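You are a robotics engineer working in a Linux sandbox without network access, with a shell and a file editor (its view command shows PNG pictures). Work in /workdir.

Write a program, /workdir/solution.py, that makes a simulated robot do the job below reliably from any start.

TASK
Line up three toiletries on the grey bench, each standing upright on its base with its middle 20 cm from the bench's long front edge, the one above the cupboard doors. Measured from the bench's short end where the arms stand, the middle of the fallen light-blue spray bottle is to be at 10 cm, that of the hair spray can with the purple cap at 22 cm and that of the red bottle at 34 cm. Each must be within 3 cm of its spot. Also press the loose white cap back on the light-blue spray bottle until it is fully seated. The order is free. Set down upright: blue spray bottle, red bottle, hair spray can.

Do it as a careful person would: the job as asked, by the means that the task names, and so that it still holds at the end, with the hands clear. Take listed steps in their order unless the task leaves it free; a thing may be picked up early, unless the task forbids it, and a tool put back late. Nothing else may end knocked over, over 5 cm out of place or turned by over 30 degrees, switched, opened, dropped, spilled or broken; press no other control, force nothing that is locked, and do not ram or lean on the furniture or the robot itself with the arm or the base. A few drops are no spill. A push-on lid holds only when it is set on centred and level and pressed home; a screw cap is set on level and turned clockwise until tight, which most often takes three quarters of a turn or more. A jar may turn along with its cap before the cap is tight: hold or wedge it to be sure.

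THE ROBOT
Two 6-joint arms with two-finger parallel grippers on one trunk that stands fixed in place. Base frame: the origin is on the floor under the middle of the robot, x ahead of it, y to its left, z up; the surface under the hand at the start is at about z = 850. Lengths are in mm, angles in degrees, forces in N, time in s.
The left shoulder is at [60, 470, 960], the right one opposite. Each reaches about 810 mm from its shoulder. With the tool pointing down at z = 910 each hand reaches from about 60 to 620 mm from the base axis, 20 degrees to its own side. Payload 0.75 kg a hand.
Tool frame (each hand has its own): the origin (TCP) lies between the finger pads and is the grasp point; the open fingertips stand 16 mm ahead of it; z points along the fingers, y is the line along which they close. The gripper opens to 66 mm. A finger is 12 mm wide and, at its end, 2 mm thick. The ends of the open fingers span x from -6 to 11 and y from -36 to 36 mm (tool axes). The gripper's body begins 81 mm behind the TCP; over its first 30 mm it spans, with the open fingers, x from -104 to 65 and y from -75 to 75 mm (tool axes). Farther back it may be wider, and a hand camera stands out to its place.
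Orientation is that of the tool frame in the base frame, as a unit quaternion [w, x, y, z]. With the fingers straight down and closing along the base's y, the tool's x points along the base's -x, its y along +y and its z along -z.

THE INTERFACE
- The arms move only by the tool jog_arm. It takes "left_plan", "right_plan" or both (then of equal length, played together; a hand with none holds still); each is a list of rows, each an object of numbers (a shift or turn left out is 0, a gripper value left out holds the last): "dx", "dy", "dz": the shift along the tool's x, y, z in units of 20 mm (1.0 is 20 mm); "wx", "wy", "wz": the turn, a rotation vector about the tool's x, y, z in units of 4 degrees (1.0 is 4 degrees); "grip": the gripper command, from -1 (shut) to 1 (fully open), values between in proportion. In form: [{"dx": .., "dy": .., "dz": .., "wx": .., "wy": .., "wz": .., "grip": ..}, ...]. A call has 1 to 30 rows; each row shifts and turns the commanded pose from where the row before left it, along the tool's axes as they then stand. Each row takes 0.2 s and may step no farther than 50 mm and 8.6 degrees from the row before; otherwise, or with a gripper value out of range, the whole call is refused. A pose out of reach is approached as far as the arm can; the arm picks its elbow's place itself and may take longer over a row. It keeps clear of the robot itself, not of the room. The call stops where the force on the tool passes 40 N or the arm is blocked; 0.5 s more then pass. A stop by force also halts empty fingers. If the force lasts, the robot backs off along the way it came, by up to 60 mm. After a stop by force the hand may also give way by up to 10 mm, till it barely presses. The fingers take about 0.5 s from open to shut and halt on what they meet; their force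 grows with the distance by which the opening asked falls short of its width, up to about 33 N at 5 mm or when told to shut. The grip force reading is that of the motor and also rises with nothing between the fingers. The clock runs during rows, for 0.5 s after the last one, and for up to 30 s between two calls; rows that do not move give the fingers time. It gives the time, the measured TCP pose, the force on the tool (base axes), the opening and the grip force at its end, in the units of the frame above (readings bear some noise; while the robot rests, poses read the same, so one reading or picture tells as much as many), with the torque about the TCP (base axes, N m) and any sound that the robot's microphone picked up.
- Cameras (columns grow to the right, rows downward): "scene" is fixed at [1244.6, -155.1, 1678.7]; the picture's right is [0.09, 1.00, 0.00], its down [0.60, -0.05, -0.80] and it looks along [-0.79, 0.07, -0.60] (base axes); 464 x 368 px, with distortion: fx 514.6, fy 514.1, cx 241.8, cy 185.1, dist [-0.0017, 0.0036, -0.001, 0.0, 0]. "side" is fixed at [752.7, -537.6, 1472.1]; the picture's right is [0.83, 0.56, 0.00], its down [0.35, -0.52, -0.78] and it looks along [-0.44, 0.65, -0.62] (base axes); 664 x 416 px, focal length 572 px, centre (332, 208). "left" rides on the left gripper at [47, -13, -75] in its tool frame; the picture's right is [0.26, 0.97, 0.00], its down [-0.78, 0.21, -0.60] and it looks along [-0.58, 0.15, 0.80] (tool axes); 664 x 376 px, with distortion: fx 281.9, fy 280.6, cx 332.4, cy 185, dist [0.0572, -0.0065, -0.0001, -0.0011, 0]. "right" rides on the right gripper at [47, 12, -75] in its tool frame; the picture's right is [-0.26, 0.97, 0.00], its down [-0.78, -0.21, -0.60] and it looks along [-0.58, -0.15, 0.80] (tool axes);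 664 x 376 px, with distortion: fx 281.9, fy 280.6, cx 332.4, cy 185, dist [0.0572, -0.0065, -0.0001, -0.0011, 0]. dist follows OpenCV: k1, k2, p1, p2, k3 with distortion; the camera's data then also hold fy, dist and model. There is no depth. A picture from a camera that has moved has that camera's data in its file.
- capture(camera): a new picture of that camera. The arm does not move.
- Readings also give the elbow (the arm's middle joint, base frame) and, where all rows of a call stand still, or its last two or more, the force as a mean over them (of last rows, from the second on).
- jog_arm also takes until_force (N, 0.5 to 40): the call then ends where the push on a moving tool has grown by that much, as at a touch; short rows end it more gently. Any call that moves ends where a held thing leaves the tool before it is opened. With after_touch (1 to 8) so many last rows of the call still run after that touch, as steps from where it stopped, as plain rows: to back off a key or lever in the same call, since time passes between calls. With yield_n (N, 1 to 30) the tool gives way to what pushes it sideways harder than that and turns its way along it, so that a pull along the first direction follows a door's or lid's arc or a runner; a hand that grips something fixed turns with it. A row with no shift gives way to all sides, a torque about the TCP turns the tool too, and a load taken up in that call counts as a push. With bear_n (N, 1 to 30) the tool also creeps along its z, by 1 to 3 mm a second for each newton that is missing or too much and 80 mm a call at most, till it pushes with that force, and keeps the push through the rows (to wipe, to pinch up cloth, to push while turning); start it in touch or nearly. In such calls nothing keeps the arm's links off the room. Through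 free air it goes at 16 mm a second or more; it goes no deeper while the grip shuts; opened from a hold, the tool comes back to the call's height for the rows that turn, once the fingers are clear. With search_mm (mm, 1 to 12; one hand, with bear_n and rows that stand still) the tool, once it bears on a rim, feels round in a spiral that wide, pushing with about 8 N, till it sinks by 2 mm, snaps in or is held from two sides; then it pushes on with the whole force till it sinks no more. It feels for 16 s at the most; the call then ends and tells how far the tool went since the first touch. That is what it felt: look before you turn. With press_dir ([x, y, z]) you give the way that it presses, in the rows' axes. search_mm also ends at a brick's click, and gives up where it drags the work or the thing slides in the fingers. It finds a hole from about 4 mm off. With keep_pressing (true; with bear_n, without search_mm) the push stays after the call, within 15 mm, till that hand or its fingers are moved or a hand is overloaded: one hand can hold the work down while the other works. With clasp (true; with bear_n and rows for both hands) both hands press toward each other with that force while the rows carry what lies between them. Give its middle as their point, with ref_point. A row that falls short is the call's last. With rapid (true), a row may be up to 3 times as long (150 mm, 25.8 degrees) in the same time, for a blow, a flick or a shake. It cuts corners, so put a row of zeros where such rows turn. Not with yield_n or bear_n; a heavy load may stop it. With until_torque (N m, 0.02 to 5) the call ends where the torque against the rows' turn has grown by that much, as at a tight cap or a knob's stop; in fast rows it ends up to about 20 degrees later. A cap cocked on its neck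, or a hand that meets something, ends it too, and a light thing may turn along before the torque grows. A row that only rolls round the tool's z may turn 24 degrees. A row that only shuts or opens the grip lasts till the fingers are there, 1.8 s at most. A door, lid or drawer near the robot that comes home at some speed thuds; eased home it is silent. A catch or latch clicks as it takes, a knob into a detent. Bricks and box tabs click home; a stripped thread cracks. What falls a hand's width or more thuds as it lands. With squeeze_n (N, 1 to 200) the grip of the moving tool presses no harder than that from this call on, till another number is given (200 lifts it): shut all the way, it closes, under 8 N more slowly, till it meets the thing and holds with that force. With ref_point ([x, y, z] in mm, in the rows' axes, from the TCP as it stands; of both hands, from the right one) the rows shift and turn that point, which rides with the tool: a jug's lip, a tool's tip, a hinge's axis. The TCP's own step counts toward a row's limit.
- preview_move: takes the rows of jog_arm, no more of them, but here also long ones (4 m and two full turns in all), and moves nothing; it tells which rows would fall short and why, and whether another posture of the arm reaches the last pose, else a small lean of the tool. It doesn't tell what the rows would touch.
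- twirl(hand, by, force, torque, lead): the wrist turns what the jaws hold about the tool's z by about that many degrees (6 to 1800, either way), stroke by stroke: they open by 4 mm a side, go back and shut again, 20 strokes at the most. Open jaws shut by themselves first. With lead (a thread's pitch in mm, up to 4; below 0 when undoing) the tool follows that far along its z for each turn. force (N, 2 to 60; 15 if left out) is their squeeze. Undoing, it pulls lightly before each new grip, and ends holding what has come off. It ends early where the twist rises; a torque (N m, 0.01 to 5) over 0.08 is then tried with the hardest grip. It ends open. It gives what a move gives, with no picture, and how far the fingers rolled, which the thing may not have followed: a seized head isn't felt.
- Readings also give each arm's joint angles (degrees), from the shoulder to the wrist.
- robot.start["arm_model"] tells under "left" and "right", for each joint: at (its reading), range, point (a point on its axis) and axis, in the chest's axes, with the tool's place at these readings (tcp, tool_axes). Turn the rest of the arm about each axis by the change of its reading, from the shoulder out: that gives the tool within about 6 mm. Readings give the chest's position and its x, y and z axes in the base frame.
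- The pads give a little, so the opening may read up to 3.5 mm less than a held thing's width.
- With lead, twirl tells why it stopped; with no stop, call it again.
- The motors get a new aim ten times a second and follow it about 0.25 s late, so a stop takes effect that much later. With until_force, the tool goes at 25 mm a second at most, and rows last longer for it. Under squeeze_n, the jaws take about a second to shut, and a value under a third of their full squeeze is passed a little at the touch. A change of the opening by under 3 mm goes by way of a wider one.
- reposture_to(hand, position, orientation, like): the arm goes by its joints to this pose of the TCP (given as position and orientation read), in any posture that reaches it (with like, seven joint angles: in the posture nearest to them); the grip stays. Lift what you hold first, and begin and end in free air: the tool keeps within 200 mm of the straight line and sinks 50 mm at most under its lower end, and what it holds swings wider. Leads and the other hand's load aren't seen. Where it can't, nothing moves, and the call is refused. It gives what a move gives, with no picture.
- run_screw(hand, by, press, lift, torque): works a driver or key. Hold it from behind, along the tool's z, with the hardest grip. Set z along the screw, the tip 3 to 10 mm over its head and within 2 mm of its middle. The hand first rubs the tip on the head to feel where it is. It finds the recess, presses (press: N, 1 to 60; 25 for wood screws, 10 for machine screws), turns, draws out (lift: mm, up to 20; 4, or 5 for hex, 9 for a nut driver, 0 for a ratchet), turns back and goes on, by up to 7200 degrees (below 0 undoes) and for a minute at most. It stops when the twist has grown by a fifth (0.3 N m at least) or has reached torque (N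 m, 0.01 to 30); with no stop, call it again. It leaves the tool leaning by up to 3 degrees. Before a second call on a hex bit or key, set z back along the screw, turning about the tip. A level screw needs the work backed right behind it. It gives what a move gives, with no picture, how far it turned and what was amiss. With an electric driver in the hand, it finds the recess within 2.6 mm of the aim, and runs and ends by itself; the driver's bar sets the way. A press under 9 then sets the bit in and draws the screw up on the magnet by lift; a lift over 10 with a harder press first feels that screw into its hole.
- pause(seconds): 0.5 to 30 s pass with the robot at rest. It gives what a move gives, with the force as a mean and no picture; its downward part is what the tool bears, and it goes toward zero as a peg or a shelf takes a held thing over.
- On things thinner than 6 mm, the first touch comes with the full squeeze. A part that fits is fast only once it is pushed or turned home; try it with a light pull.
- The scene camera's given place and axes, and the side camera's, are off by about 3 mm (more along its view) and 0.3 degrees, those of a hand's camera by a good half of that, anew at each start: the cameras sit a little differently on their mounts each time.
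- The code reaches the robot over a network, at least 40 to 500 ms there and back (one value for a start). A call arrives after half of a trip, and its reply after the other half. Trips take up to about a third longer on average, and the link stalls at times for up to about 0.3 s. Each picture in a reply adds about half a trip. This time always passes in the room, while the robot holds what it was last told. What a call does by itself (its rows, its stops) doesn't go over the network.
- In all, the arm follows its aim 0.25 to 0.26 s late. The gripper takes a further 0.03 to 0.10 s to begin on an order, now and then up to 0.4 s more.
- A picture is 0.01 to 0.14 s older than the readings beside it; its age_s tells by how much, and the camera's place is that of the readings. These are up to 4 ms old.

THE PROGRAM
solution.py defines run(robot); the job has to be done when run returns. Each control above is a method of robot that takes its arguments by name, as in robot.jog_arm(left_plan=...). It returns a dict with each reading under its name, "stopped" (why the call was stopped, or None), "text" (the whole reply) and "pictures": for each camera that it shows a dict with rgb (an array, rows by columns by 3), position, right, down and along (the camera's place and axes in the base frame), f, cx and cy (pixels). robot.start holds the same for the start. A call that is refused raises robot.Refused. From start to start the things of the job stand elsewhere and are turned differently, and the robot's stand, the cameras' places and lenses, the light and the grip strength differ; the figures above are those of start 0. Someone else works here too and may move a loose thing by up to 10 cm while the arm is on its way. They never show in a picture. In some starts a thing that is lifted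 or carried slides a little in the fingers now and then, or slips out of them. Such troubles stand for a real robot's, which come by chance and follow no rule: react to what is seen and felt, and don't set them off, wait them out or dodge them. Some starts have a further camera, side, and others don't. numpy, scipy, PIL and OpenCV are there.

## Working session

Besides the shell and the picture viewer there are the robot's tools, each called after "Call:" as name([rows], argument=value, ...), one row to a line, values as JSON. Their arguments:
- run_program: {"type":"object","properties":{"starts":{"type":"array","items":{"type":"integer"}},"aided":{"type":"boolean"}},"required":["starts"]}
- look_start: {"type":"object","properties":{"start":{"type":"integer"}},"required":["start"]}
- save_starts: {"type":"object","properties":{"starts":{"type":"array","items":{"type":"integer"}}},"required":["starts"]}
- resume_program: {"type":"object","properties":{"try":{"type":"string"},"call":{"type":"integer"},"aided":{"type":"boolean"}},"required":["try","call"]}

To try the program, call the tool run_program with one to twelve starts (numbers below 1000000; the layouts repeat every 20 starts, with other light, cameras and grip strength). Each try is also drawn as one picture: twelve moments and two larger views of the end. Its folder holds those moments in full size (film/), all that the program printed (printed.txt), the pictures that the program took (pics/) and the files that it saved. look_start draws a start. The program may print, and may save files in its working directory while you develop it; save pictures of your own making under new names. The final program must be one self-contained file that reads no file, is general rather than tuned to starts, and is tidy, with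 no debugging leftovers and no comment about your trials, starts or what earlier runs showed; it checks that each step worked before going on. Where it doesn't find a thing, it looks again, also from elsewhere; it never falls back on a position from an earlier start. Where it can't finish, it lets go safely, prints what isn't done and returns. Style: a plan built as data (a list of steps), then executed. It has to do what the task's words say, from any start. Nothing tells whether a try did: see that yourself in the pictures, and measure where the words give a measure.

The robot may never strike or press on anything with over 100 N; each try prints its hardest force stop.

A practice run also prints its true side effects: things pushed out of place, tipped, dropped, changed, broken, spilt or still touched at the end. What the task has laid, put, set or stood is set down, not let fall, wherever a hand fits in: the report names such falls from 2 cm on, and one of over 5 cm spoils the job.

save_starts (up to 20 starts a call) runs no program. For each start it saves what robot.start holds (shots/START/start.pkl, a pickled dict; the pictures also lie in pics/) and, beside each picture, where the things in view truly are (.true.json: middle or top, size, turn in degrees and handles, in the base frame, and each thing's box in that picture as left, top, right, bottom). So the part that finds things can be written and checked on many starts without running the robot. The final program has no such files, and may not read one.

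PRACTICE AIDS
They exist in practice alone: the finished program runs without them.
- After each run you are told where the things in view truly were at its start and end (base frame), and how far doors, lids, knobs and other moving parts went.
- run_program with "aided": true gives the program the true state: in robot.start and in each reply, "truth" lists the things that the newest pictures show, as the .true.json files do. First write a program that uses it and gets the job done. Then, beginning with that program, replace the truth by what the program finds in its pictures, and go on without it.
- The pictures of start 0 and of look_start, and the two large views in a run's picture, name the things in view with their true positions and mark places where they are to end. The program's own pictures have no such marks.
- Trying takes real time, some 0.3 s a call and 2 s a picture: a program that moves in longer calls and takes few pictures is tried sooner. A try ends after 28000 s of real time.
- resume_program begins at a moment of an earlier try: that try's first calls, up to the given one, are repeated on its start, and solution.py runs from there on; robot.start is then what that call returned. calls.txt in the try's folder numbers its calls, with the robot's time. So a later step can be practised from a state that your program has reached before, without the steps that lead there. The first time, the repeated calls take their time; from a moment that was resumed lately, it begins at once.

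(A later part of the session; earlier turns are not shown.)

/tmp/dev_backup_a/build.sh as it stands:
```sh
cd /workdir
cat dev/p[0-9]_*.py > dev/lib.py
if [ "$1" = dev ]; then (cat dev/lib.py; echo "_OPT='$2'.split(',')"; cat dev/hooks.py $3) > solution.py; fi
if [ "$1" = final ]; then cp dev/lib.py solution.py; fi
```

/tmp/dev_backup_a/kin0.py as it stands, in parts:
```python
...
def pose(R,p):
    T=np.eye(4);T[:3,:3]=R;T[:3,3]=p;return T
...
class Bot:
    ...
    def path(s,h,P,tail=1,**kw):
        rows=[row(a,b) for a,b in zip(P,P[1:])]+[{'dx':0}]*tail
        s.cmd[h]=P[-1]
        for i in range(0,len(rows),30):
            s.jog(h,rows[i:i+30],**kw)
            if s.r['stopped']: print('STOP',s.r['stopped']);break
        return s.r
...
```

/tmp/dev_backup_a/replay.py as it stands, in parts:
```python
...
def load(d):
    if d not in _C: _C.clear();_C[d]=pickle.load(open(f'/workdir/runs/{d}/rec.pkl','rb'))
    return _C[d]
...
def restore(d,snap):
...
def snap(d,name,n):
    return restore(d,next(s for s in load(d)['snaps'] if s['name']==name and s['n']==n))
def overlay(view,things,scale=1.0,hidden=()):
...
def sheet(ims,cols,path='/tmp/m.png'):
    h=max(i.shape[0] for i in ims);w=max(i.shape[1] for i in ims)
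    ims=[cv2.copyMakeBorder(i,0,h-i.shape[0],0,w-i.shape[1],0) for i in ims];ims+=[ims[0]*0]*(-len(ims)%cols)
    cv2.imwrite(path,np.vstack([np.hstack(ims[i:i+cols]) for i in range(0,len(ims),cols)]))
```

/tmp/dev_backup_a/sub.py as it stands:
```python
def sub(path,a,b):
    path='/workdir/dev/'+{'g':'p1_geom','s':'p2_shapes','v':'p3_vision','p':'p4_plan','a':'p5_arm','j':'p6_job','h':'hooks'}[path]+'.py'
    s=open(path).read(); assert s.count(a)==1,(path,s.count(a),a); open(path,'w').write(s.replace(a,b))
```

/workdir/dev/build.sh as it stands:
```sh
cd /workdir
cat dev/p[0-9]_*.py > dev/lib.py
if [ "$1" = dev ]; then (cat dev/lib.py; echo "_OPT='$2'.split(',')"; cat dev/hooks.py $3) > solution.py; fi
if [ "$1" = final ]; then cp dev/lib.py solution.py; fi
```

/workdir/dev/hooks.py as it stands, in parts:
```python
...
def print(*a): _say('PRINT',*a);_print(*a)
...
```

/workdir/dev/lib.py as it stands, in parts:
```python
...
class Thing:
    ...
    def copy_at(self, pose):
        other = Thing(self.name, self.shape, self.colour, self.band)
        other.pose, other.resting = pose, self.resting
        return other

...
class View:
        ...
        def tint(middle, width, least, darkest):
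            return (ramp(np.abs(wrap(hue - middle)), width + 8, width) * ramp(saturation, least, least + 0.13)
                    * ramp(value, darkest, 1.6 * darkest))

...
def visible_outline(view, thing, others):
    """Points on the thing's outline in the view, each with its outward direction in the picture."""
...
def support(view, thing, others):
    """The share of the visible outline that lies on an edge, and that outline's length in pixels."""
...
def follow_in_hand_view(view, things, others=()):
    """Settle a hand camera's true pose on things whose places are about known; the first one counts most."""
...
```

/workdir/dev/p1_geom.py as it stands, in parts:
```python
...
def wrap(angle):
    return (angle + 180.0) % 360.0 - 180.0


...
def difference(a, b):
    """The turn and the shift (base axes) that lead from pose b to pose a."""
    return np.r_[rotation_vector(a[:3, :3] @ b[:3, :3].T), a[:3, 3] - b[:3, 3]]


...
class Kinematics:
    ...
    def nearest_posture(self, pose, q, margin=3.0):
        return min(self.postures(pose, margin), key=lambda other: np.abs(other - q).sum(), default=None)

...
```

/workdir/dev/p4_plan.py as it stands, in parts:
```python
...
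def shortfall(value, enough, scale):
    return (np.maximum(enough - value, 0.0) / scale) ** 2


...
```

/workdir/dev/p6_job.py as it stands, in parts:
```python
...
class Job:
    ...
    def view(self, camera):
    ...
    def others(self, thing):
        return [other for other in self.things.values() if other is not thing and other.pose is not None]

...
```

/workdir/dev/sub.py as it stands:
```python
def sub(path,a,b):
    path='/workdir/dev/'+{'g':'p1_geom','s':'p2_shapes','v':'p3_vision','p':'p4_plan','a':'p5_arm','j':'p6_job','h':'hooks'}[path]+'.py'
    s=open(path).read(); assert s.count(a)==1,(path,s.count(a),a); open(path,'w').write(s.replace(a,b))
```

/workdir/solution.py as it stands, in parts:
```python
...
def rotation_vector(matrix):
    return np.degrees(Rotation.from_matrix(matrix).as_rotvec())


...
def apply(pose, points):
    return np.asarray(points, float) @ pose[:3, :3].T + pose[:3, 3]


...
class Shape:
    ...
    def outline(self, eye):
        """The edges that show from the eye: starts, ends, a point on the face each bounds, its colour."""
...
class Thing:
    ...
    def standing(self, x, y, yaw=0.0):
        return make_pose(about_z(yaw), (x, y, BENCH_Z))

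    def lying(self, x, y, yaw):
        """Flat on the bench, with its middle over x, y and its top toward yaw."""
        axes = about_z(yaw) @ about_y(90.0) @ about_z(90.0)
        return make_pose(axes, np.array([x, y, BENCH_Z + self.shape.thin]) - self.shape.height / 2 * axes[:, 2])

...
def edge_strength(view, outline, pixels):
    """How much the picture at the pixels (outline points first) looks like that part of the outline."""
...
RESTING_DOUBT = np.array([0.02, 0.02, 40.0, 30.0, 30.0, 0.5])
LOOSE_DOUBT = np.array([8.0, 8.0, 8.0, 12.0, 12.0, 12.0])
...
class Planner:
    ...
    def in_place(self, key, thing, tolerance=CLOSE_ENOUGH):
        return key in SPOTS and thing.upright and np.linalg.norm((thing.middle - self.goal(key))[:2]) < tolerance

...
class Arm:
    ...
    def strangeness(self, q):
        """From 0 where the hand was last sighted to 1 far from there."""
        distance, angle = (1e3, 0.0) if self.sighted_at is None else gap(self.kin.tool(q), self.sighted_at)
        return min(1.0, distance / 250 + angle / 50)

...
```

```bash
cd /workdir; python - <<'E'
import sys;sys.path.insert(0,'dev')
from replay import *
R=load('014_start54');m=R['start']['arm_model']
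print(m['left']['range'],m['right']['range'])
for i in range(87,99):
    n,kw,r=R['log'][i]
    if n!='capture': print(i+1,n,r['left_joint angles'],r['left_position'])
E
sed -n 8,30p runs/014_start55/log.txt | cut -c1-230; grep -h "travel" runs/0{07,09,11,14}*/log.txt | sed 's/.*q \[//' | tr -d '].' | awk '{print $2}' | sort -n | tail -12 | xargs
```

```text
[[-175.0, 175.0], [-104.0, 70.0], [0.0, 0.0], [2.0, 178.0], [-175.0, 175.0], [-105.0, 126.0], [-175.0, 175.0]] [[-175.0, 175.0], [-104.0, 70.0], [0.0, 0.0], [2.0, 178.0], [-175.0, 175.0], [-105.0, 126.0], [-175.0, 175.0]]
89 jog_arm [40.4, 63.4, 0.0, 32.9, 72.4, 22.5, -77.3] [602.5, -86.8, 964.8]
93 jog_arm [40.2, 70.9, 0.0, 20.7, 64.6, 24.0, -69.4] [611.5, -92.5, 953.2]
94 jog_arm [40.1, 70.4, 0.0, 24.4, 74.3, 23.0, -79.8] [611.1, -91.4, 942.9]
95 reposture_to [40.0, 70.0, 0.0, 25.4, 76.7, 22.7, -82.3] [611.0, -91.2, 943.1]
96 jog_arm [40.0, 70.7, 0.0, 25.1, 73.8, 23.0, -79.6] [610.7, -90.5, 933.0]
97 jog_arm [40.1, 70.5, 0.0, 26.0, 76.0, 22.7, -82.0] [610.1, -90.2, 930.7]
98 jog_arm [40.1, 70.5, 0.0, 26.1, 76.0, 22.7, -82.0] [610.1, -90.2, 930.2]
    travel 9 +1 miss [-0.5 -0.1 0.2 -1.3 0. 1.5] 0.1s q [45. 35. 69. -12. 23. 13.]
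  check_undisturbed 9 
  sight 12 | red [-0.2 -0.2 -0.5] yaw-0 err [0.9 -1.4 -0.5 -5.8 6.8 5.7] 
    slide 14 +1 miss [-0.6 0.1 -0.3 1. -1.3 -2.7]
  sight 14 | red [-0.6 0.2 -0.5] yaw-1 err [0.9 -1.5 -0.6 -5.5 6.6 5.8] 
    slide 16 +1 miss [-0. 0.4 0.2 -0. 0.5 1.7]
  sight 16 | red [-1.3 1. -0.5] yaw-0 err [1.2 -1.6 -0.9 -4.9 6.1 6.6] 
    slide 18 +0 miss [0.3 0.3 -0.2 1.4 -1. 2.3]
  call 18 jog {} pos [592.5 32.1 942.1] F [-22.2 -20.8 0.7] open 38.0 22.9 
    slide 19 +2 miss [-0.6 0.1 -0. -0.1 -1.8 -1. ]
  sight_held 20 | red [0.2 -1. -0.4] ax[-0. -1. 57.]/[0. 0. 57.] t1 yaw-1 err [1.2 -1.6 -0.9 -5. 6. 6.6] inhand [79.7 0. 56.4] ax [-46.3 -0.6 -33.7]
  transfer right cost 7.0 pitch 35 h 96
> set_down ('red', array([656.5, -120.3, 850. ]), None, False) call 23
  call 24 jog {} pos [595.7 22.9 964.2] F [-14.1 -12.5 -3.2] open 37.8 22.7 stopped in row 3 (right hand): the force on the tool passed its limit at 40 N (the readings are from after the stop); the commanded pose is now the measur
  call 25 jog {} pos [607.6 0. 971.3] F [-25.3 -23. -3.9] open 34.8 15.4 stopped in row 3 (right hand): the force on the tool passed its limit at 40 N (the readings are from after the stop); the commanded pose is now the measured 
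  call 26 jog {} pos [624.2 -27.5 965.6] F [-21.5 -18.2 -5. ] open 34.6 22.6 stopped in row 4 (right hand): the force on the tool passed its limit at 40 N (the readings are from after the stop); the commanded pose is now the measu
    travel 24 +4 miss [-0.1 0. 0.1 1.3 1.9 -1.6] 0.1s q [35. 42. 57. -32. 34. 38.]
  sight_held 27 | red [0.3 -0.8 -0.4] ax[-1. 2. 57.]/[-1. 2. 57.] t2 yaw-2 err [1.3 -0.9 0.7 -2.5 9.1 6.6] inhand [82.5 -4.8 56.5] ax [-46.1 1.5 -34. ]
    slide 31 +1 miss [0.5 0.2 -0.2 -0.1 0.1 1.2]
  call 32 jog {'bear_n': 3.0} pos [662. -126.7 944. ] F [5.2 4.2 5.3] open 34.6 22.7 
  call 33 rep {} pos [662.2 -126.5 943.9] F [-5.9 -3.9 5.4] open 34.6 22.3 
    slide 36 +1 miss [-0.5 1.2 0.3 0.4 -0.3 -12.2]
> check_place ('red', array([656.5, -120.3, 850. ]), None, False) call 36
53 53 54 54 54 55 55 59 60 60 63 63
```

```bash
cd /workdir; grep -n -B10 -A9 "isn't where it was" runs/014_start51/log.txt | cut -c1-250;  grep -n -B6 -A6 "isn't where it was" runs/014_start53/log.txt | cut -c1-290
```

```text
73-    slide 106 +1 miss [-0.6 0.3 -0.1 1.2 -0.3 -4.9]
74-> check_place ('spray', array([371.1, -122.7, 850. ]), None, False) call 106
75-    travel 107 +1 miss [-0.4 0.6 -0.2 1.3 -0.5 -3. ] 0.3s q [44. -4. 75. -1. 105. -13.]
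76-  find_things 111 | red [-0.3 -0.8 -0.3] yaw1 | can [-1.3 -1.5 -0.1] | spray [-1.5 -1.2 -0.2] | cap [-0.6 -1. 0.6] 
77-    errs {'right': array([2.5, 0. , 1.3, -6.3, 7.2, 0.1]), 'left': array([-1.8, 0.9, 3.5, -5.2, -3.4, 3.2])} bench (array([271.1, 77.3]), 0.0)
78-> pick ('can', array([491.1, -122.7, 850. ]), None, False) call 111
79-    travel 112 +1 miss [-0.4 -0.1 0.6 2.2 -0.3 5.1] 0.2s q [36. 38. 93. -32. -40. 19.]
80-  check_undisturbed 112 
81-  sight 115 RET False | can [-1.3 -1.5 -0.1] err [-3.3 3.2 1.3 2.8 1. 6.7] 
82-  transfer left cost 1.3 pitch 5 h 86
83:PRINT Setback: the hair spray can isn't where it was
84-> clear_hands call 116
85-    slide 118 +1 miss [-0.5 -0.4 -0.1 1.9 0.2 4. ]
86-  glance 118 | red [-0.3 -0.8 -0.3] yaw1 | can [-1.3 -1.5 -0.1] | spray [-1.5 -1.2 -0.2] | cap [-0.6 -1. 0.6] 
87-    travel 122 +1 miss [-0.9 -0.3 0. -1.5 1.2 3. ] 0.0s q [44. -4. 78. 1. 101. -24.]
88-  find_things 126 | red [-0.4 -0.9 -0.3] yaw2 | can [-1.3 -1.6 -0. ] | spray [-1.3 -1.2 -0.1] | cap [-0.9 -1. 0.5] 
89-    errs {'right': array([2.6, 0. , 1.3, -6.4, 7.4, 0.1]), 'left': array([-1.8, 0.8, 3.4, -4.7, -3.6, 2.9])} bench (array([271.1, 77.3]), 0.0)
90-> pick ('can', array([491.1, -122.7, 850. ]), None, False) call 126
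91-    travel 127 +2 miss [-0.4 -0.2 0.1 0.4 -0.2 5.5] 0.2s q [31. 42. 86. -56. -46. 37.]
92-  check_undisturbed 128 
54-    errs {'right': array([-0.8, -2.1, -1.2, -0.2, 4.9, 1.2]), 'left': array([-1.4, 2.2, -0.8, -2.9, -0.1, 0.6])} bench (array([271.9, 130.4]), -0.2)
55-> pick ('spray', array([371.1, -70.1, 850. ]), None, False) call 66
56-    travel 67 +1 miss [-0.5 0.7 -0.1 -0.1 -0.7 -7.1] 0.3s q [46. 43. 48. 2. 91. 46.]
57-  check_undisturbed 67 
58-  sight 70 RET False | spray [-78.8 -54.1 0.5] ax[57. -0. -0.]/[51. 26. 0.] t90 err [-0.5 -1.9 -0.3 -0.7 5.6 -0.5] 
59-  transfer right cost 2.3 pitch -0 h 94
60:PRINT Setback: the blue spray bottle isn't where it was
61-> clear_hands call 71
62-    slide 73 +1 miss [-0.7 0.6 -0.5 -0.2 -1.2 -6.4]
63-  glance 73 | red [-0.5 -0.2 -0.6] yaw-1 | can [-0.6 1.2 0.3] | spray [-0.4 1. 0.9] ax[51. 26. -0.]/[51. 26. 0.] t90 | cap [-1.3 0.6 -0. ] 
64-    travel 77 +1 miss [-0.5 0.4 -0.1 0.6 -1.6 -4.6] 0.2s q [42. -4. 77. 4. 103. -16.]
65-  find_things 81 | red [-0.4 -0.2 -0.5] yaw-1 | can [-0.5 1.1 0.4] | spray [-0.3 0.7 1.4] ax[51. 26. -0.]/None t90 | cap [-1.2 0.5 -0.2] 
66-    errs {'right': array([-0.8, -2.1, -1.2, -0.1, 5. , 1.2]), 'left': array([-1.4, 2.2, -0.8, -2.9, -0.1, 0.7])} bench (array([271.9, 130.4]), -0.2)
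```

```bash
cd /workdir; export OMP_NUM_THREADS=1; python - <<'E'
import sys;sys.path.insert(0,'dev')
from replay import *
job,a=snap('014_start51','sight',115);arm,t=a[:2]
v=job.view(arm.hand);im0=overlay(v,list(job.things.values()))
trial=t.copy_at(t.pose.copy());others=[o.copy_at(o.pose.copy()) for o in job.others(t)]
follow_in_hand_view(v,[trial]+others)
print(support(v,trial,others),difference(v.tool,arm.reading),arm.doubt)
sheet([im0,overlay(v,[trial]+others)],2)
E
```

```text
(0.3984315679162159, 574.0973829471841) [-3.7  2.6  2.2 -2.4  8.2  0.5] [3. 3. 3. 7. 7. 7.]
```

View /tmp/m.png

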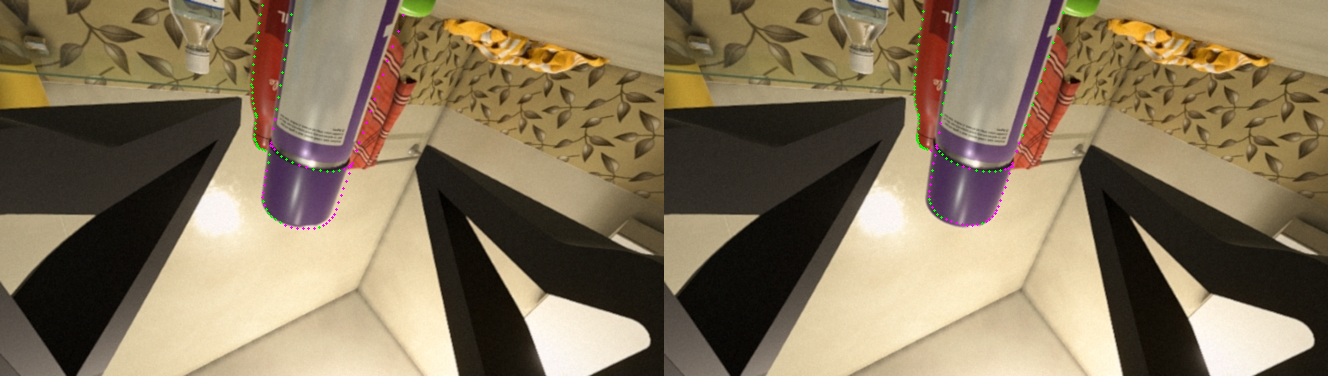

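```bash
cd /workdir; export OMP_NUM_THREADS=1; cat > dev/t_hue.py <<'E'
import sys,glob;sys.path.insert(0,'/workdir/dev')
from replay import *
from multiprocessing import Pool
def one(d):
    R=load(d);out=d[:3]+'_'+d.split('start')[1]
    for key,col in (('can','purple'),('spray','blue'),('red','red')):
      S=[s for s in R['snaps'] if s['name']=='sight' and s['args'][1]==key][:1]
      for s in S:
        job,a=restore(d,s);arm,t=a[:2]
        v=job.view(arm.hand);trial=t.copy_at(t.pose.copy());others=[o.copy_at(o.pose.copy()) for o in job.others(t) if o.resting]
        follow_in_hand_view(v,[trial]+others)
        o=visible_outline(v,trial,others);m=o.colours==col
        if m.sum()<5: continue
        hsv=cv2.cvtColor(cv2.GaussianBlur(v.rgb,(0,0),.7),cv2.COLOR_RGB2HSV)
        px=(o.pixels-3*o.normals)[m].round().astype(int).clip(0,(663,375));h=hsv[px[:,1],px[:,0]]
        c={'purple':280,'blue':200,'red':5}[col]
        out+=' | %.2f h%s s%.2f'%(support(v,trial,others)[0],(np.percentile(wrap(h[:,0]-c),[20,50,80])+c).astype(int),np.percentile(h[:,1],25))
    return out
if __name__=='__main__':
    ds=sorted(p.split('/')[-1] for a in sys.argv[1:] for p in glob.glob(f'/workdir/runs/{a}*'))
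    with Pool(2) as P:
        for o in P.imap(one,ds): print(o,flush=True)
E
timeout 570 python dev/t_hue.py 014 011 009 007 2>&1
```

```text
007_10 | 0.69 h[270 273 281] s0.26 | 0.96 h[202 204 204] s0.50 | 0.77 h[ 7  9 15] s0.57
007_11 | 0.71 h[271 277 321] s0.26 | 0.97 h[200 202 203] s0.46 | 0.87 h[10 11 12] s0.68
007_12 | 0.61 h[273 277 297] s0.18 | 0.97 h[196 199 200] s0.45 | 0.77 h[10 11 15] s0.69
007_14 | 0.80 h[279 286 297] s0.27 | 0.96 h[197 200 201] s0.44 | 0.89 h[ 9 11 13] s0.56
007_15 | 0.64 h[274 278 293] s0.31 | 0.97 h[197 200 201] s0.40 | 0.79 h[10 11 17] s0.50
007_16 | 0.64 h[273 277 335] s0.27 | 0.95 h[202 203 203] s0.50 | 0.69 h[ 9 10 12] s0.57
007_17 | 0.71 h[256 260 264] s0.25 | 0.97 h[201 202 203] s0.45 | 0.82 h[ 9 10 11] s0.69
007_18 | 0.78 h[273 276 286] s0.29 | 0.96 h[204 205 206] s0.48 | 0.85 h[ 7  8 10] s0.65
007_19 | 0.71 h[274 278 292] s0.24 | 0.94 h[201 202 203] s0.46 | 0.95 h[ 9 10 11] s0.76
007_7 | 0.46 h[279 284 307] s0.25 | 0.96 h[195 200 201] s0.40 | 0.91 h[11 12 14] s0.66
007_8 | 0.83 h[269 273 289] s0.31 | 0.96 h[203 204 204] s0.45 | 0.79 h[ 9 10 12] s0.53
007_9 | 0.75 h[275 283 309] s0.28 | 0.93 h[201 203 204] s0.40 | 0.86 h[ 8  9 10] s0.61
009_0 | 0.70 h[265 267 273] s0.24 | 0.97 h[201 202 203] s0.49 | 0.76 h[ 9 10 12] s0.55
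009_1 | 0.59 h[267 270 273] s0.28 | 0.97 h[200 202 203] s0.47 | 0.79 h[ 9 10 12] s0.55
009_10 | 0.74 h[269 273 282] s0.21 | 0.96 h[202 203 204] s0.51 | 0.68 h[ 8  9 13] s0.59
009_3 | 0.66 h[264 268 280] s0.18 | 0.94 h[200 203 204] s0.44 | 0.89 h[ 9 11 13] s0.59
009_7 | 0.50 h[278 285 293] s0.24 | 0.95 h[193 198 200] s0.38 | 0.89 h[11 12 13] s0.66
009_8 | 0.90 h[269 273 277] s0.36 | 0.97 h[203 204 204] s0.45 | 0.80 h[ 9 10 13] s0.55
011_40 | 0.67 h[270 274 285] s0.24 | 0.96 h[199 202 203] s0.46 | 0.71 h[ 9 10 12] s0.61
011_41 | 0.54 h[279 286 293] s0.26 | 0.96 h[198 200 201] s0.46 | 0.82 h[10 12 14] s0.52
011_42 | 0.65 h[266 270 282] s0.19 | 0.95 h[193 200 201] s0.38 | 0.80 h[10 11 12] s0.69
011_43 | 0.62 h[279 284 313] s0.20 | 0.96 h[194 198 200] s0.41 | 0.89 h[10 12 14] s0.67
011_44 | 0.84 h[266 269 274] s0.36 | 0.95 h[205 205 206] s0.53 | 0.90 h[5 7 8] s0.60
011_45 | 0.68 h[265 267 277] s0.22 | 0.94 h[198 203 203] s0.40 | 0.65 h[ 9 10 11] s0.50
011_46 | 0.75 h[265 268 274] s0.26 | 0.95 h[199 202 203] s0.41 | 0.83 h[ 6  8 10] s0.75
011_47 | 0.73 h[268 271 278] s0.26 | 0.96 h[200 202 204] s0.45 | 0.88 h[ 8 10 12] s0.58
011_48 | 0.89 h[266 270 274] s0.36 | 0.97 h[204 205 205] s0.53 | 0.78 h[ 8 10 13] s0.52
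011_49 | 0.55 h[276 282 304] s0.18 | 0.94 h[194 200 201] s0.38 | 0.67 h[ 8 10 12] s0.63
014_51 | 0.54 h[277 287 318] s0.25 | 0.96 h[192 196 199] s0.40 | 0.81 h[10 11 12] s0.66
014_52 | 0.75 h[274 276 291] s0.19 | 0.97 h[192 199 202] s0.35 | 0.78 h[10 12 16] s0.63
014_53 | 0.88 h[266 269 274] s0.28 | 0.02 h[ 49  53 202] s0.12 | 0.79 h[ 8  9 10] s0.80
014_54 | 0.80 h[268 271 279] s0.27 | 0.96 h[200 201 203] s0.48 | 0.76 h[ 8 10 11] s0.58
014_55 | 0.53 h[262 267 287] s0.13 | 0.97 h[200 203 204] s0.42 | 0.85 h[ 8 10 13] s0.57
```

```bash
cd /workdir/dev; export OMP_NUM_THREADS=1; python - <<'E'
from sub import sub
sub('v','tint(276, 16, 0.24, 0.07)','tint(283, 27, 0.16, 0.07)')
sub('v','tint(201, 9, 0.24, 0.22)','tint(199, 11, 0.24, 0.22)')
sub('j','HARDEST_PUSH = 26.0','HARDEST_PUSH = 23.0')
sub('a','q = self.kin.nearest_posture(pose, near, 0.0)','q = self.kin.nearest_posture(pose, near, -2.0)')
sub('a','''        for _ in range(4):
            route =''','''        for _ in range(8):
            route =''')
sub('p','''+ shortfall(-abs(q[3]), -100.0, 30.0))''','''+ shortfall(-abs(q[3]), -100.0, 30.0) + shortfall(-q[1], -54.0, 4.0))''')
E
cd ..; bash dev/build.sh; timeout 570 python dev/t_hue.py 014 011 009 007 2>&1 | awk '{printf "%s:%s ",$1,$3}'; cat dev/t_find.py dev/t_first.py
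```

```text
007_10:0.82 007_11:0.84 007_12:0.72 007_14:0.82 007_15:0.87 007_16:0.84 007_17:0.74 007_18:0.79 007_19:0.78 007_7:0.83 007_8:0.85 007_9:0.89 009_0:0.73 009_1:0.82 009_10:0.83 009_3:0.74 009_7:0.55 009_8:0.91 011_40:0.75 011_41:0.76 011_42:0.79 011_43:0.78 011_44:0.84 011_45:0.80 011_46:0.81 011_47:0.79 011_48:0.90 011_49:0.75 014_51:0.84 014_52:0.80 014_53:0.89 014_54:0.85 014_55:0.73 import sys,glob;sys.path.insert(0,'/workdir/dev')
from replay import *
from multiprocessing import Pool
def one(d):
    R=load(d);out=[];Q=[]
    for s in R['snaps']:
        if s['name'] not in('check_undisturbed','glance','find_things'): continue
        for noside in ([0,1] if 'side' in R['start']['pictures'] else [1]):
            job,_=restore(d,s)
            if noside: job.fixed=['scene']
            job.bench=Bench((270,80),0);job.bench.find_clutter=lambda *a:None
            n=s['n']+(0 if s['name']=='find_things' else len(R['start']['pictures'])-2)
            T=truth_at(R,n);msg=''
            before={k:None if t.pose is None or k not in T else np.linalg.norm(t.at(T[k]['h'])-T[k]['c']) for k,t in job.things.items()}
            try:
                if s['name']=='find_things':
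                    V=[job.view(c) for c in job.fixed],[job.view(h) for h in job.arms]
                    msg=','.join(job.find_things(*V))
                    Q+=[(k+('C' if t.shape is CAPPED else '' if t.upright else 'L'),noside,match(V[0]+V[1],t,job.others(t)).share) for k,t in job.things.items() if t.pose is not None]
                else: getattr(job,s['name'])()
            except Setback as e: msg=str(e)
            bad=[]
            for k,t in job.things.items():
                if not t.resting or k not in T: continue
                e=999 if t.pose is None else np.linalg.norm(t.at(T[k]['h'])-T[k]['c'])
                flip=t.pose is not None and T[k]['axis'] is not None and t.axis@T[k]['axis']<.9
                if e>(15 if s['n']==0 or s['name']=='glance' else 8) or flip: bad.append('%s %.0f%s (was %s)'%(k,e,' FLIP'*bool(flip),before[k] and round(before[k])))
            if bad or msg: out.append(f"{d[4:]} {s['name']} {s['n']} ns{noside} {msg} {bad} "+(str({k:round(v) for k,v in before.items() if v and v>8}) if msg else ''))
    return out,Q
if __name__=='__main__':
    ds=sorted(p.split('/')[-1] for a in sys.argv[1:] for p in glob.glob(f'/workdir/runs/{a}*'))
    with Pool(2) as P: res=P.map(one,ds,1)
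    for o,_ in res:
        for l in o: print(l)
    Q=sum((q for _,q in res),[])
    for k in sorted({(a,b) for a,b,_ in Q}):
        v=[q for a,b,q in Q if (a,b)==k];print(k,len(v),np.percentile(v,[0,5,50])*100)
from replay import *
import glob
for d in sorted(sum((glob.glob(f'/workdir/runs/{p}') for p in sys.argv[1:]),[])):
    d=d.split('/')[-1];S=load(d)['snaps'];out=''
    for p,s,t in zip(S,S[1:],S[2:]):
        if s['name']=='sight' and p['name']=='check_undisturbed':
            h=s['args'][0];e=t['arms'][h]['error']-s['arms'][h]['error']
            out+=' %s%s %.0f/%.0f(%.0f)'%(h[0],s['args'][1][0:2],np.linalg.norm(e[:3]),np.linalg.norm(e[3:]),np.linalg.norm(t['arms'][h]['error'][3:]))
    print(d[4:],out)
```

```bash
cd /workdir; export OMP_NUM_THREADS=1; cat dev/t_search.py dev/util.py | head -60; timeout 560 python dev/t_find.py 014 009 2>&1 | tail -30
```

```text
from util import *
cams=sys.argv[1].split(',')
for s in map(int,sys.argv[2:]):
    r=pickle.load(open(f'/workdir/shots/{s}/start.pkl','rb'));T=truethings(truth(s))
    V=[mkview(r,c) for c in cams if c in r['pictures']];th=the_things();t0=time.time();done=[];out=''
    for k in('red','can','spray','cap'):
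        th[k].pose,q=search(V,th[k],done)
        if th[k].pose is not None: done.append(th[k])
    fit(V,done)
    for k,t in th.items():
        if t.pose is None: out+=f' {k} NONE';continue
        e=t.middle-T[k].middle;a=(heading(t.pose[:3,0])-heading(T[k].pose[:3,0])+90)%180-90 if k=='red' else angle_between(t.axis,T[k].axis)
        out+=f' | {k} {e[0]:4.0f} {e[1]:4.0f} a{a:4.0f} q'+'/'.join('%.2f'%support(v,t,[o for o in done if o is not t])[0] for v in V)
    print(s,out,'%.1fs'%(time.time()-t0))
import sys;sys.path.insert(0,'/workdir/dev')
import pickle,json,glob,time
from lib import *
from mont import mont
from rect import truth
np.set_printoptions(precision=1,suppress=True,linewidth=200)
S0=pickle.load(open('/workdir/shots/0/start.pkl','rb'))
KIN={h:Kinematics(S0['arm_model'][h],S0['chest position']) for h in('left','right')}
def rpose(r,h):
    w,x,y,z=r[h+'_orientation']; return make_pose(Rotation.from_quat([x,y,z,w]).as_matrix(),r[h+'_position'])
def parts(r): return [p for h in KIN for p in KIN[h].parts(np.array(r[h+'_joint angles'])[Kinematics.MOVING],rpose(r,h),r[h+'_opening'])]
def mkview(r,c,pic=None): return View(pic or r['pictures'][c],parts(r),rpose(r,c) if c in KIN else None)
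def draw(view,things,k=2,crop=None):
    im=cv2.resize((view.rgb[...,::-1]*255).astype(np.uint8),None,fx=k,fy=k,interpolation=cv2.INTER_CUBIC)
    for t in things:
        if t.pose is None: continue
        o=visible_outline(view,t,[x for x in things if x is not t and x.pose is not None])
        if len(o.points)<3: continue
        off,tr=find_edges(view,o,3.0)
        for p,a,b in zip(o.pixels,off,tr):
            cv2.circle(im,tuple(np.int32(np.round((p+0.5)*k-0.5))),1,(0,255,0) if b>0.15 and abs(a)<1.5 else (0,0,255),-1)
    if crop is not None:
        c=np.int32(view.project(np.array(crop[0],float))*k);w=crop[1]
        im=cv2.copyMakeBorder(im,w,w,w,w,0);c=np.clip(c,0,[im.shape[1]-2*w,im.shape[0]-2*w]);im=im[c[1]:c[1]+2*w,c[0]:c[0]+2*w]
    return im
TN={'spray':'face mist bottle','can':'hair spray can','red':'hair oil bottle','cap':'spray cap'}
def truethings(T):
    th=the_things()
    for k,t in th.items():
        d=T.get(TN[k])
        if d is None: continue
        x,y,z=d['centre']
        t.pose=t.lying(x+9.5*np.cos(np.radians(d['yaw']-90)),y,d['yaw']-90) if d['tilt']>45 else t.standing(x,y,d['yaw'])
    return th
start1 glance 0 ns0  ['spray 21 (was None)'] 
start52 check_undisturbed 64 ns0 the blue spray bottle has been moved ['spray 111 (was 111)'] {'spray': 111}
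start52 check_undisturbed 64 ns1 the blue spray bottle has been moved ['spray 111 (was 111)'] {'spray': 111}
start53 glance 0 ns0  ['spray 999 (was None)'] 
start53 check_undisturbed 67 ns0  ['spray 96 FLIP (was 96)'] 
start53 check_undisturbed 67 ns1  ['spray 96 FLIP (was 96)'] 
start53 glance 73 ns1  ['spray 96 FLIP (was 96)'] 
('can', 0) 74 [69.8 71.1 75.4]
('can', 1) 74 [70.7 71.3 75.3]
('cap', 0) 56 [86.4 88.  91.5]
('cap', 1) 56 [85.3 87.3 91. ]
('red', 0) 74 [76.5 78.3 85.6]
('red', 1) 74 [74.3 81.2 88.2]
('spray', 0) 18 [68.1 68.3 72.4]
('spray', 1) 18 [67.5 67.8 70.3]
('sprayC', 0) 18 [69.9 70.6 77.1]
('sprayC', 1) 18 [68.9 69.9 77.9]
('sprayL', 0) 38 [71.  74.9 82.6]
('sprayL', 1) 38 [67.3 74.1 84. ]
```

```bash
cd /workdir; bash dev/build.sh; awk 'length>120{print FILENAME": "FNR": "length}' dev/p*.py; python -m pyflakes dev/lib.py 2>&1 | head; python - <<'E'
import re,ast
s=open('/workdir/dev/lib.py').read()
names=set()
for n in ast.walk(ast.parse(s)):
    if isinstance(n,(ast.FunctionDef,ast.ClassDef)): names.add(n.name)
    if isinstance(n,ast.Name) and isinstance(n.ctx,ast.Store): names.add(n.id)
    if isinstance(n,ast.Attribute) and isinstance(n.ctx,ast.Store): names.add(n.attr)
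print([n for n in names if len(re.findall(r'\b'+n+r'\b',s))<2])
E
```

```text
dev/p3_vision.py: 126: 121
dev/p3_vision.py: 194: 121
dev/p3_vision.py: 276: 122
dev/p3_vision.py: 437: 121
dev/p5_arm.py: 106: 123
dev/p6_job.py: 182: 121
dev/p6_job.py: 353: 121
python3.13: No module named pyflakes
['attempt', 'run']
```

```bash
cd /workdir/dev; python - <<'E'
from sub import sub
sub('v','''    change, fitting = edge_strength(view, outline, outline.pixels[:, None] + offsets[:, None] * outline.normals[:, None])
''','''    probes = outline.pixels[:, None] + offsets[:, None] * outline.normals[:, None]
    change, fitting = edge_strength(view, outline, probes)
''')
sub('v','''        drift = np.concatenate([np.r_[rotation_vector(body.pose[:3, :3] @ prior[:3, :3].T), centre - apply(prior, pivot)]
''','''        drift = np.concatenate([np.r_[difference(body.pose, prior)[:3], centre - apply(prior, pivot)]
''')
sub('v','''        found += [(scores[turn, place], (thing.lying if lying else thing.standing)(x[place], y[place], yaws[turn] + more))
                  for more in turns]
''','''        found += [(scores[turn, place], pose_at(x[place], y[place], yaws[turn] + more)) for more in turns]
''')
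sub('v','''    stride, yaws = (8.0, np.arange(0, 360, 15)) if lying else (4.0, [0])
''','''    stride, yaws, pose_at = (8.0, np.arange(0, 360, 15), thing.lying) if lying else (4.0, [0], thing.standing)
''')
sub('v','''            base = thing.lying(0, 0, yaw) if lying else thing.standing(0, 0)
''','''            base = pose_at(0, 0, yaw)
''')
sub('v','''        ends, fronts = np.meshgrid(np.arange(0, 640, self.CELL), np.arange(0, self.WORK_DEPTH, self.CELL), indexing="ij")
''','''        ends, fronts = np.mgrid[0:self.WORK_LENGTH:self.CELL, 0:self.WORK_DEPTH:self.CELL]
''')
sub('v','''    WORK_DEPTH = 470.0
''','''    WORK_LENGTH = 640.0
    WORK_DEPTH = 470.0
''')
sub('a','''        return np.array([3.0] * 3 + [7.0 if self.sightings else 10.0] * 3) * min(1.0, 0.1 + self.strangeness(self.posture))
''','''        most = np.array([3.0] * 3 + [7.0 if self.sightings else 10.0] * 3)
        return most * min(1.0, 0.1 + self.strangeness(self.posture))
''')
sub('a','for attempt in range(1000)','for _ in range(1000)')
sub('j','''"""The tool pose, near the given or the planned one, that holds the thing upright with its base at this point."""''','''"""The tool pose, near the given or the planned one, that holds the thing upright with its base here."""''')
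sub('j','''        return [thing.name for key, thing in self.things.items()
                if not (self.planner and thing.resting and thing.pose is not None and self.planner.in_place(key, thing))]
''','''        seen = {key for key, thing in self.things.items() if self.planner and thing.resting and thing.pose is not None}
        return [thing.name for key, thing in self.things.items()
                if not (key in seen and self.planner.in_place(key, thing))]
''')
E
grep -n "LOOSE_DOUBT" p*.py; cd ..; bash dev/build.sh dev none; awk 'length>120{print FILENAME": "FNR": "length}' dev/p*.py; python -c "import ast;ast.parse(open('solution.py').read())"
```

```text
p3_vision.py:163:LOOSE_DOUBT = np.array([8.0, 8.0, 8.0, 12.0, 12.0, 12.0])
p3_vision.py:171:    doubts = list(doubts or [RESTING_DOUBT if t.resting else LOOSE_DOUBT for t in things])
```

```bash
cd /workdir/dev; python - <<'E'
from sub import sub
sub('v','''LOOSE_DOUBT = np.array([8.0, 8.0, 8.0, 12.0, 12.0, 12.0])
''','')
sub('v','''[RESTING_DOUBT if t.resting else LOOSE_DOUBT for t in things]''','''[RESTING_DOUBT] * len(things)''')
sub('v','''        trial.resting = True
''','')
E
cd ..; bash dev/build.sh dev none; python -c "import ast;ast.parse(open('solution.py').read())"
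```

```text
(no output)
```

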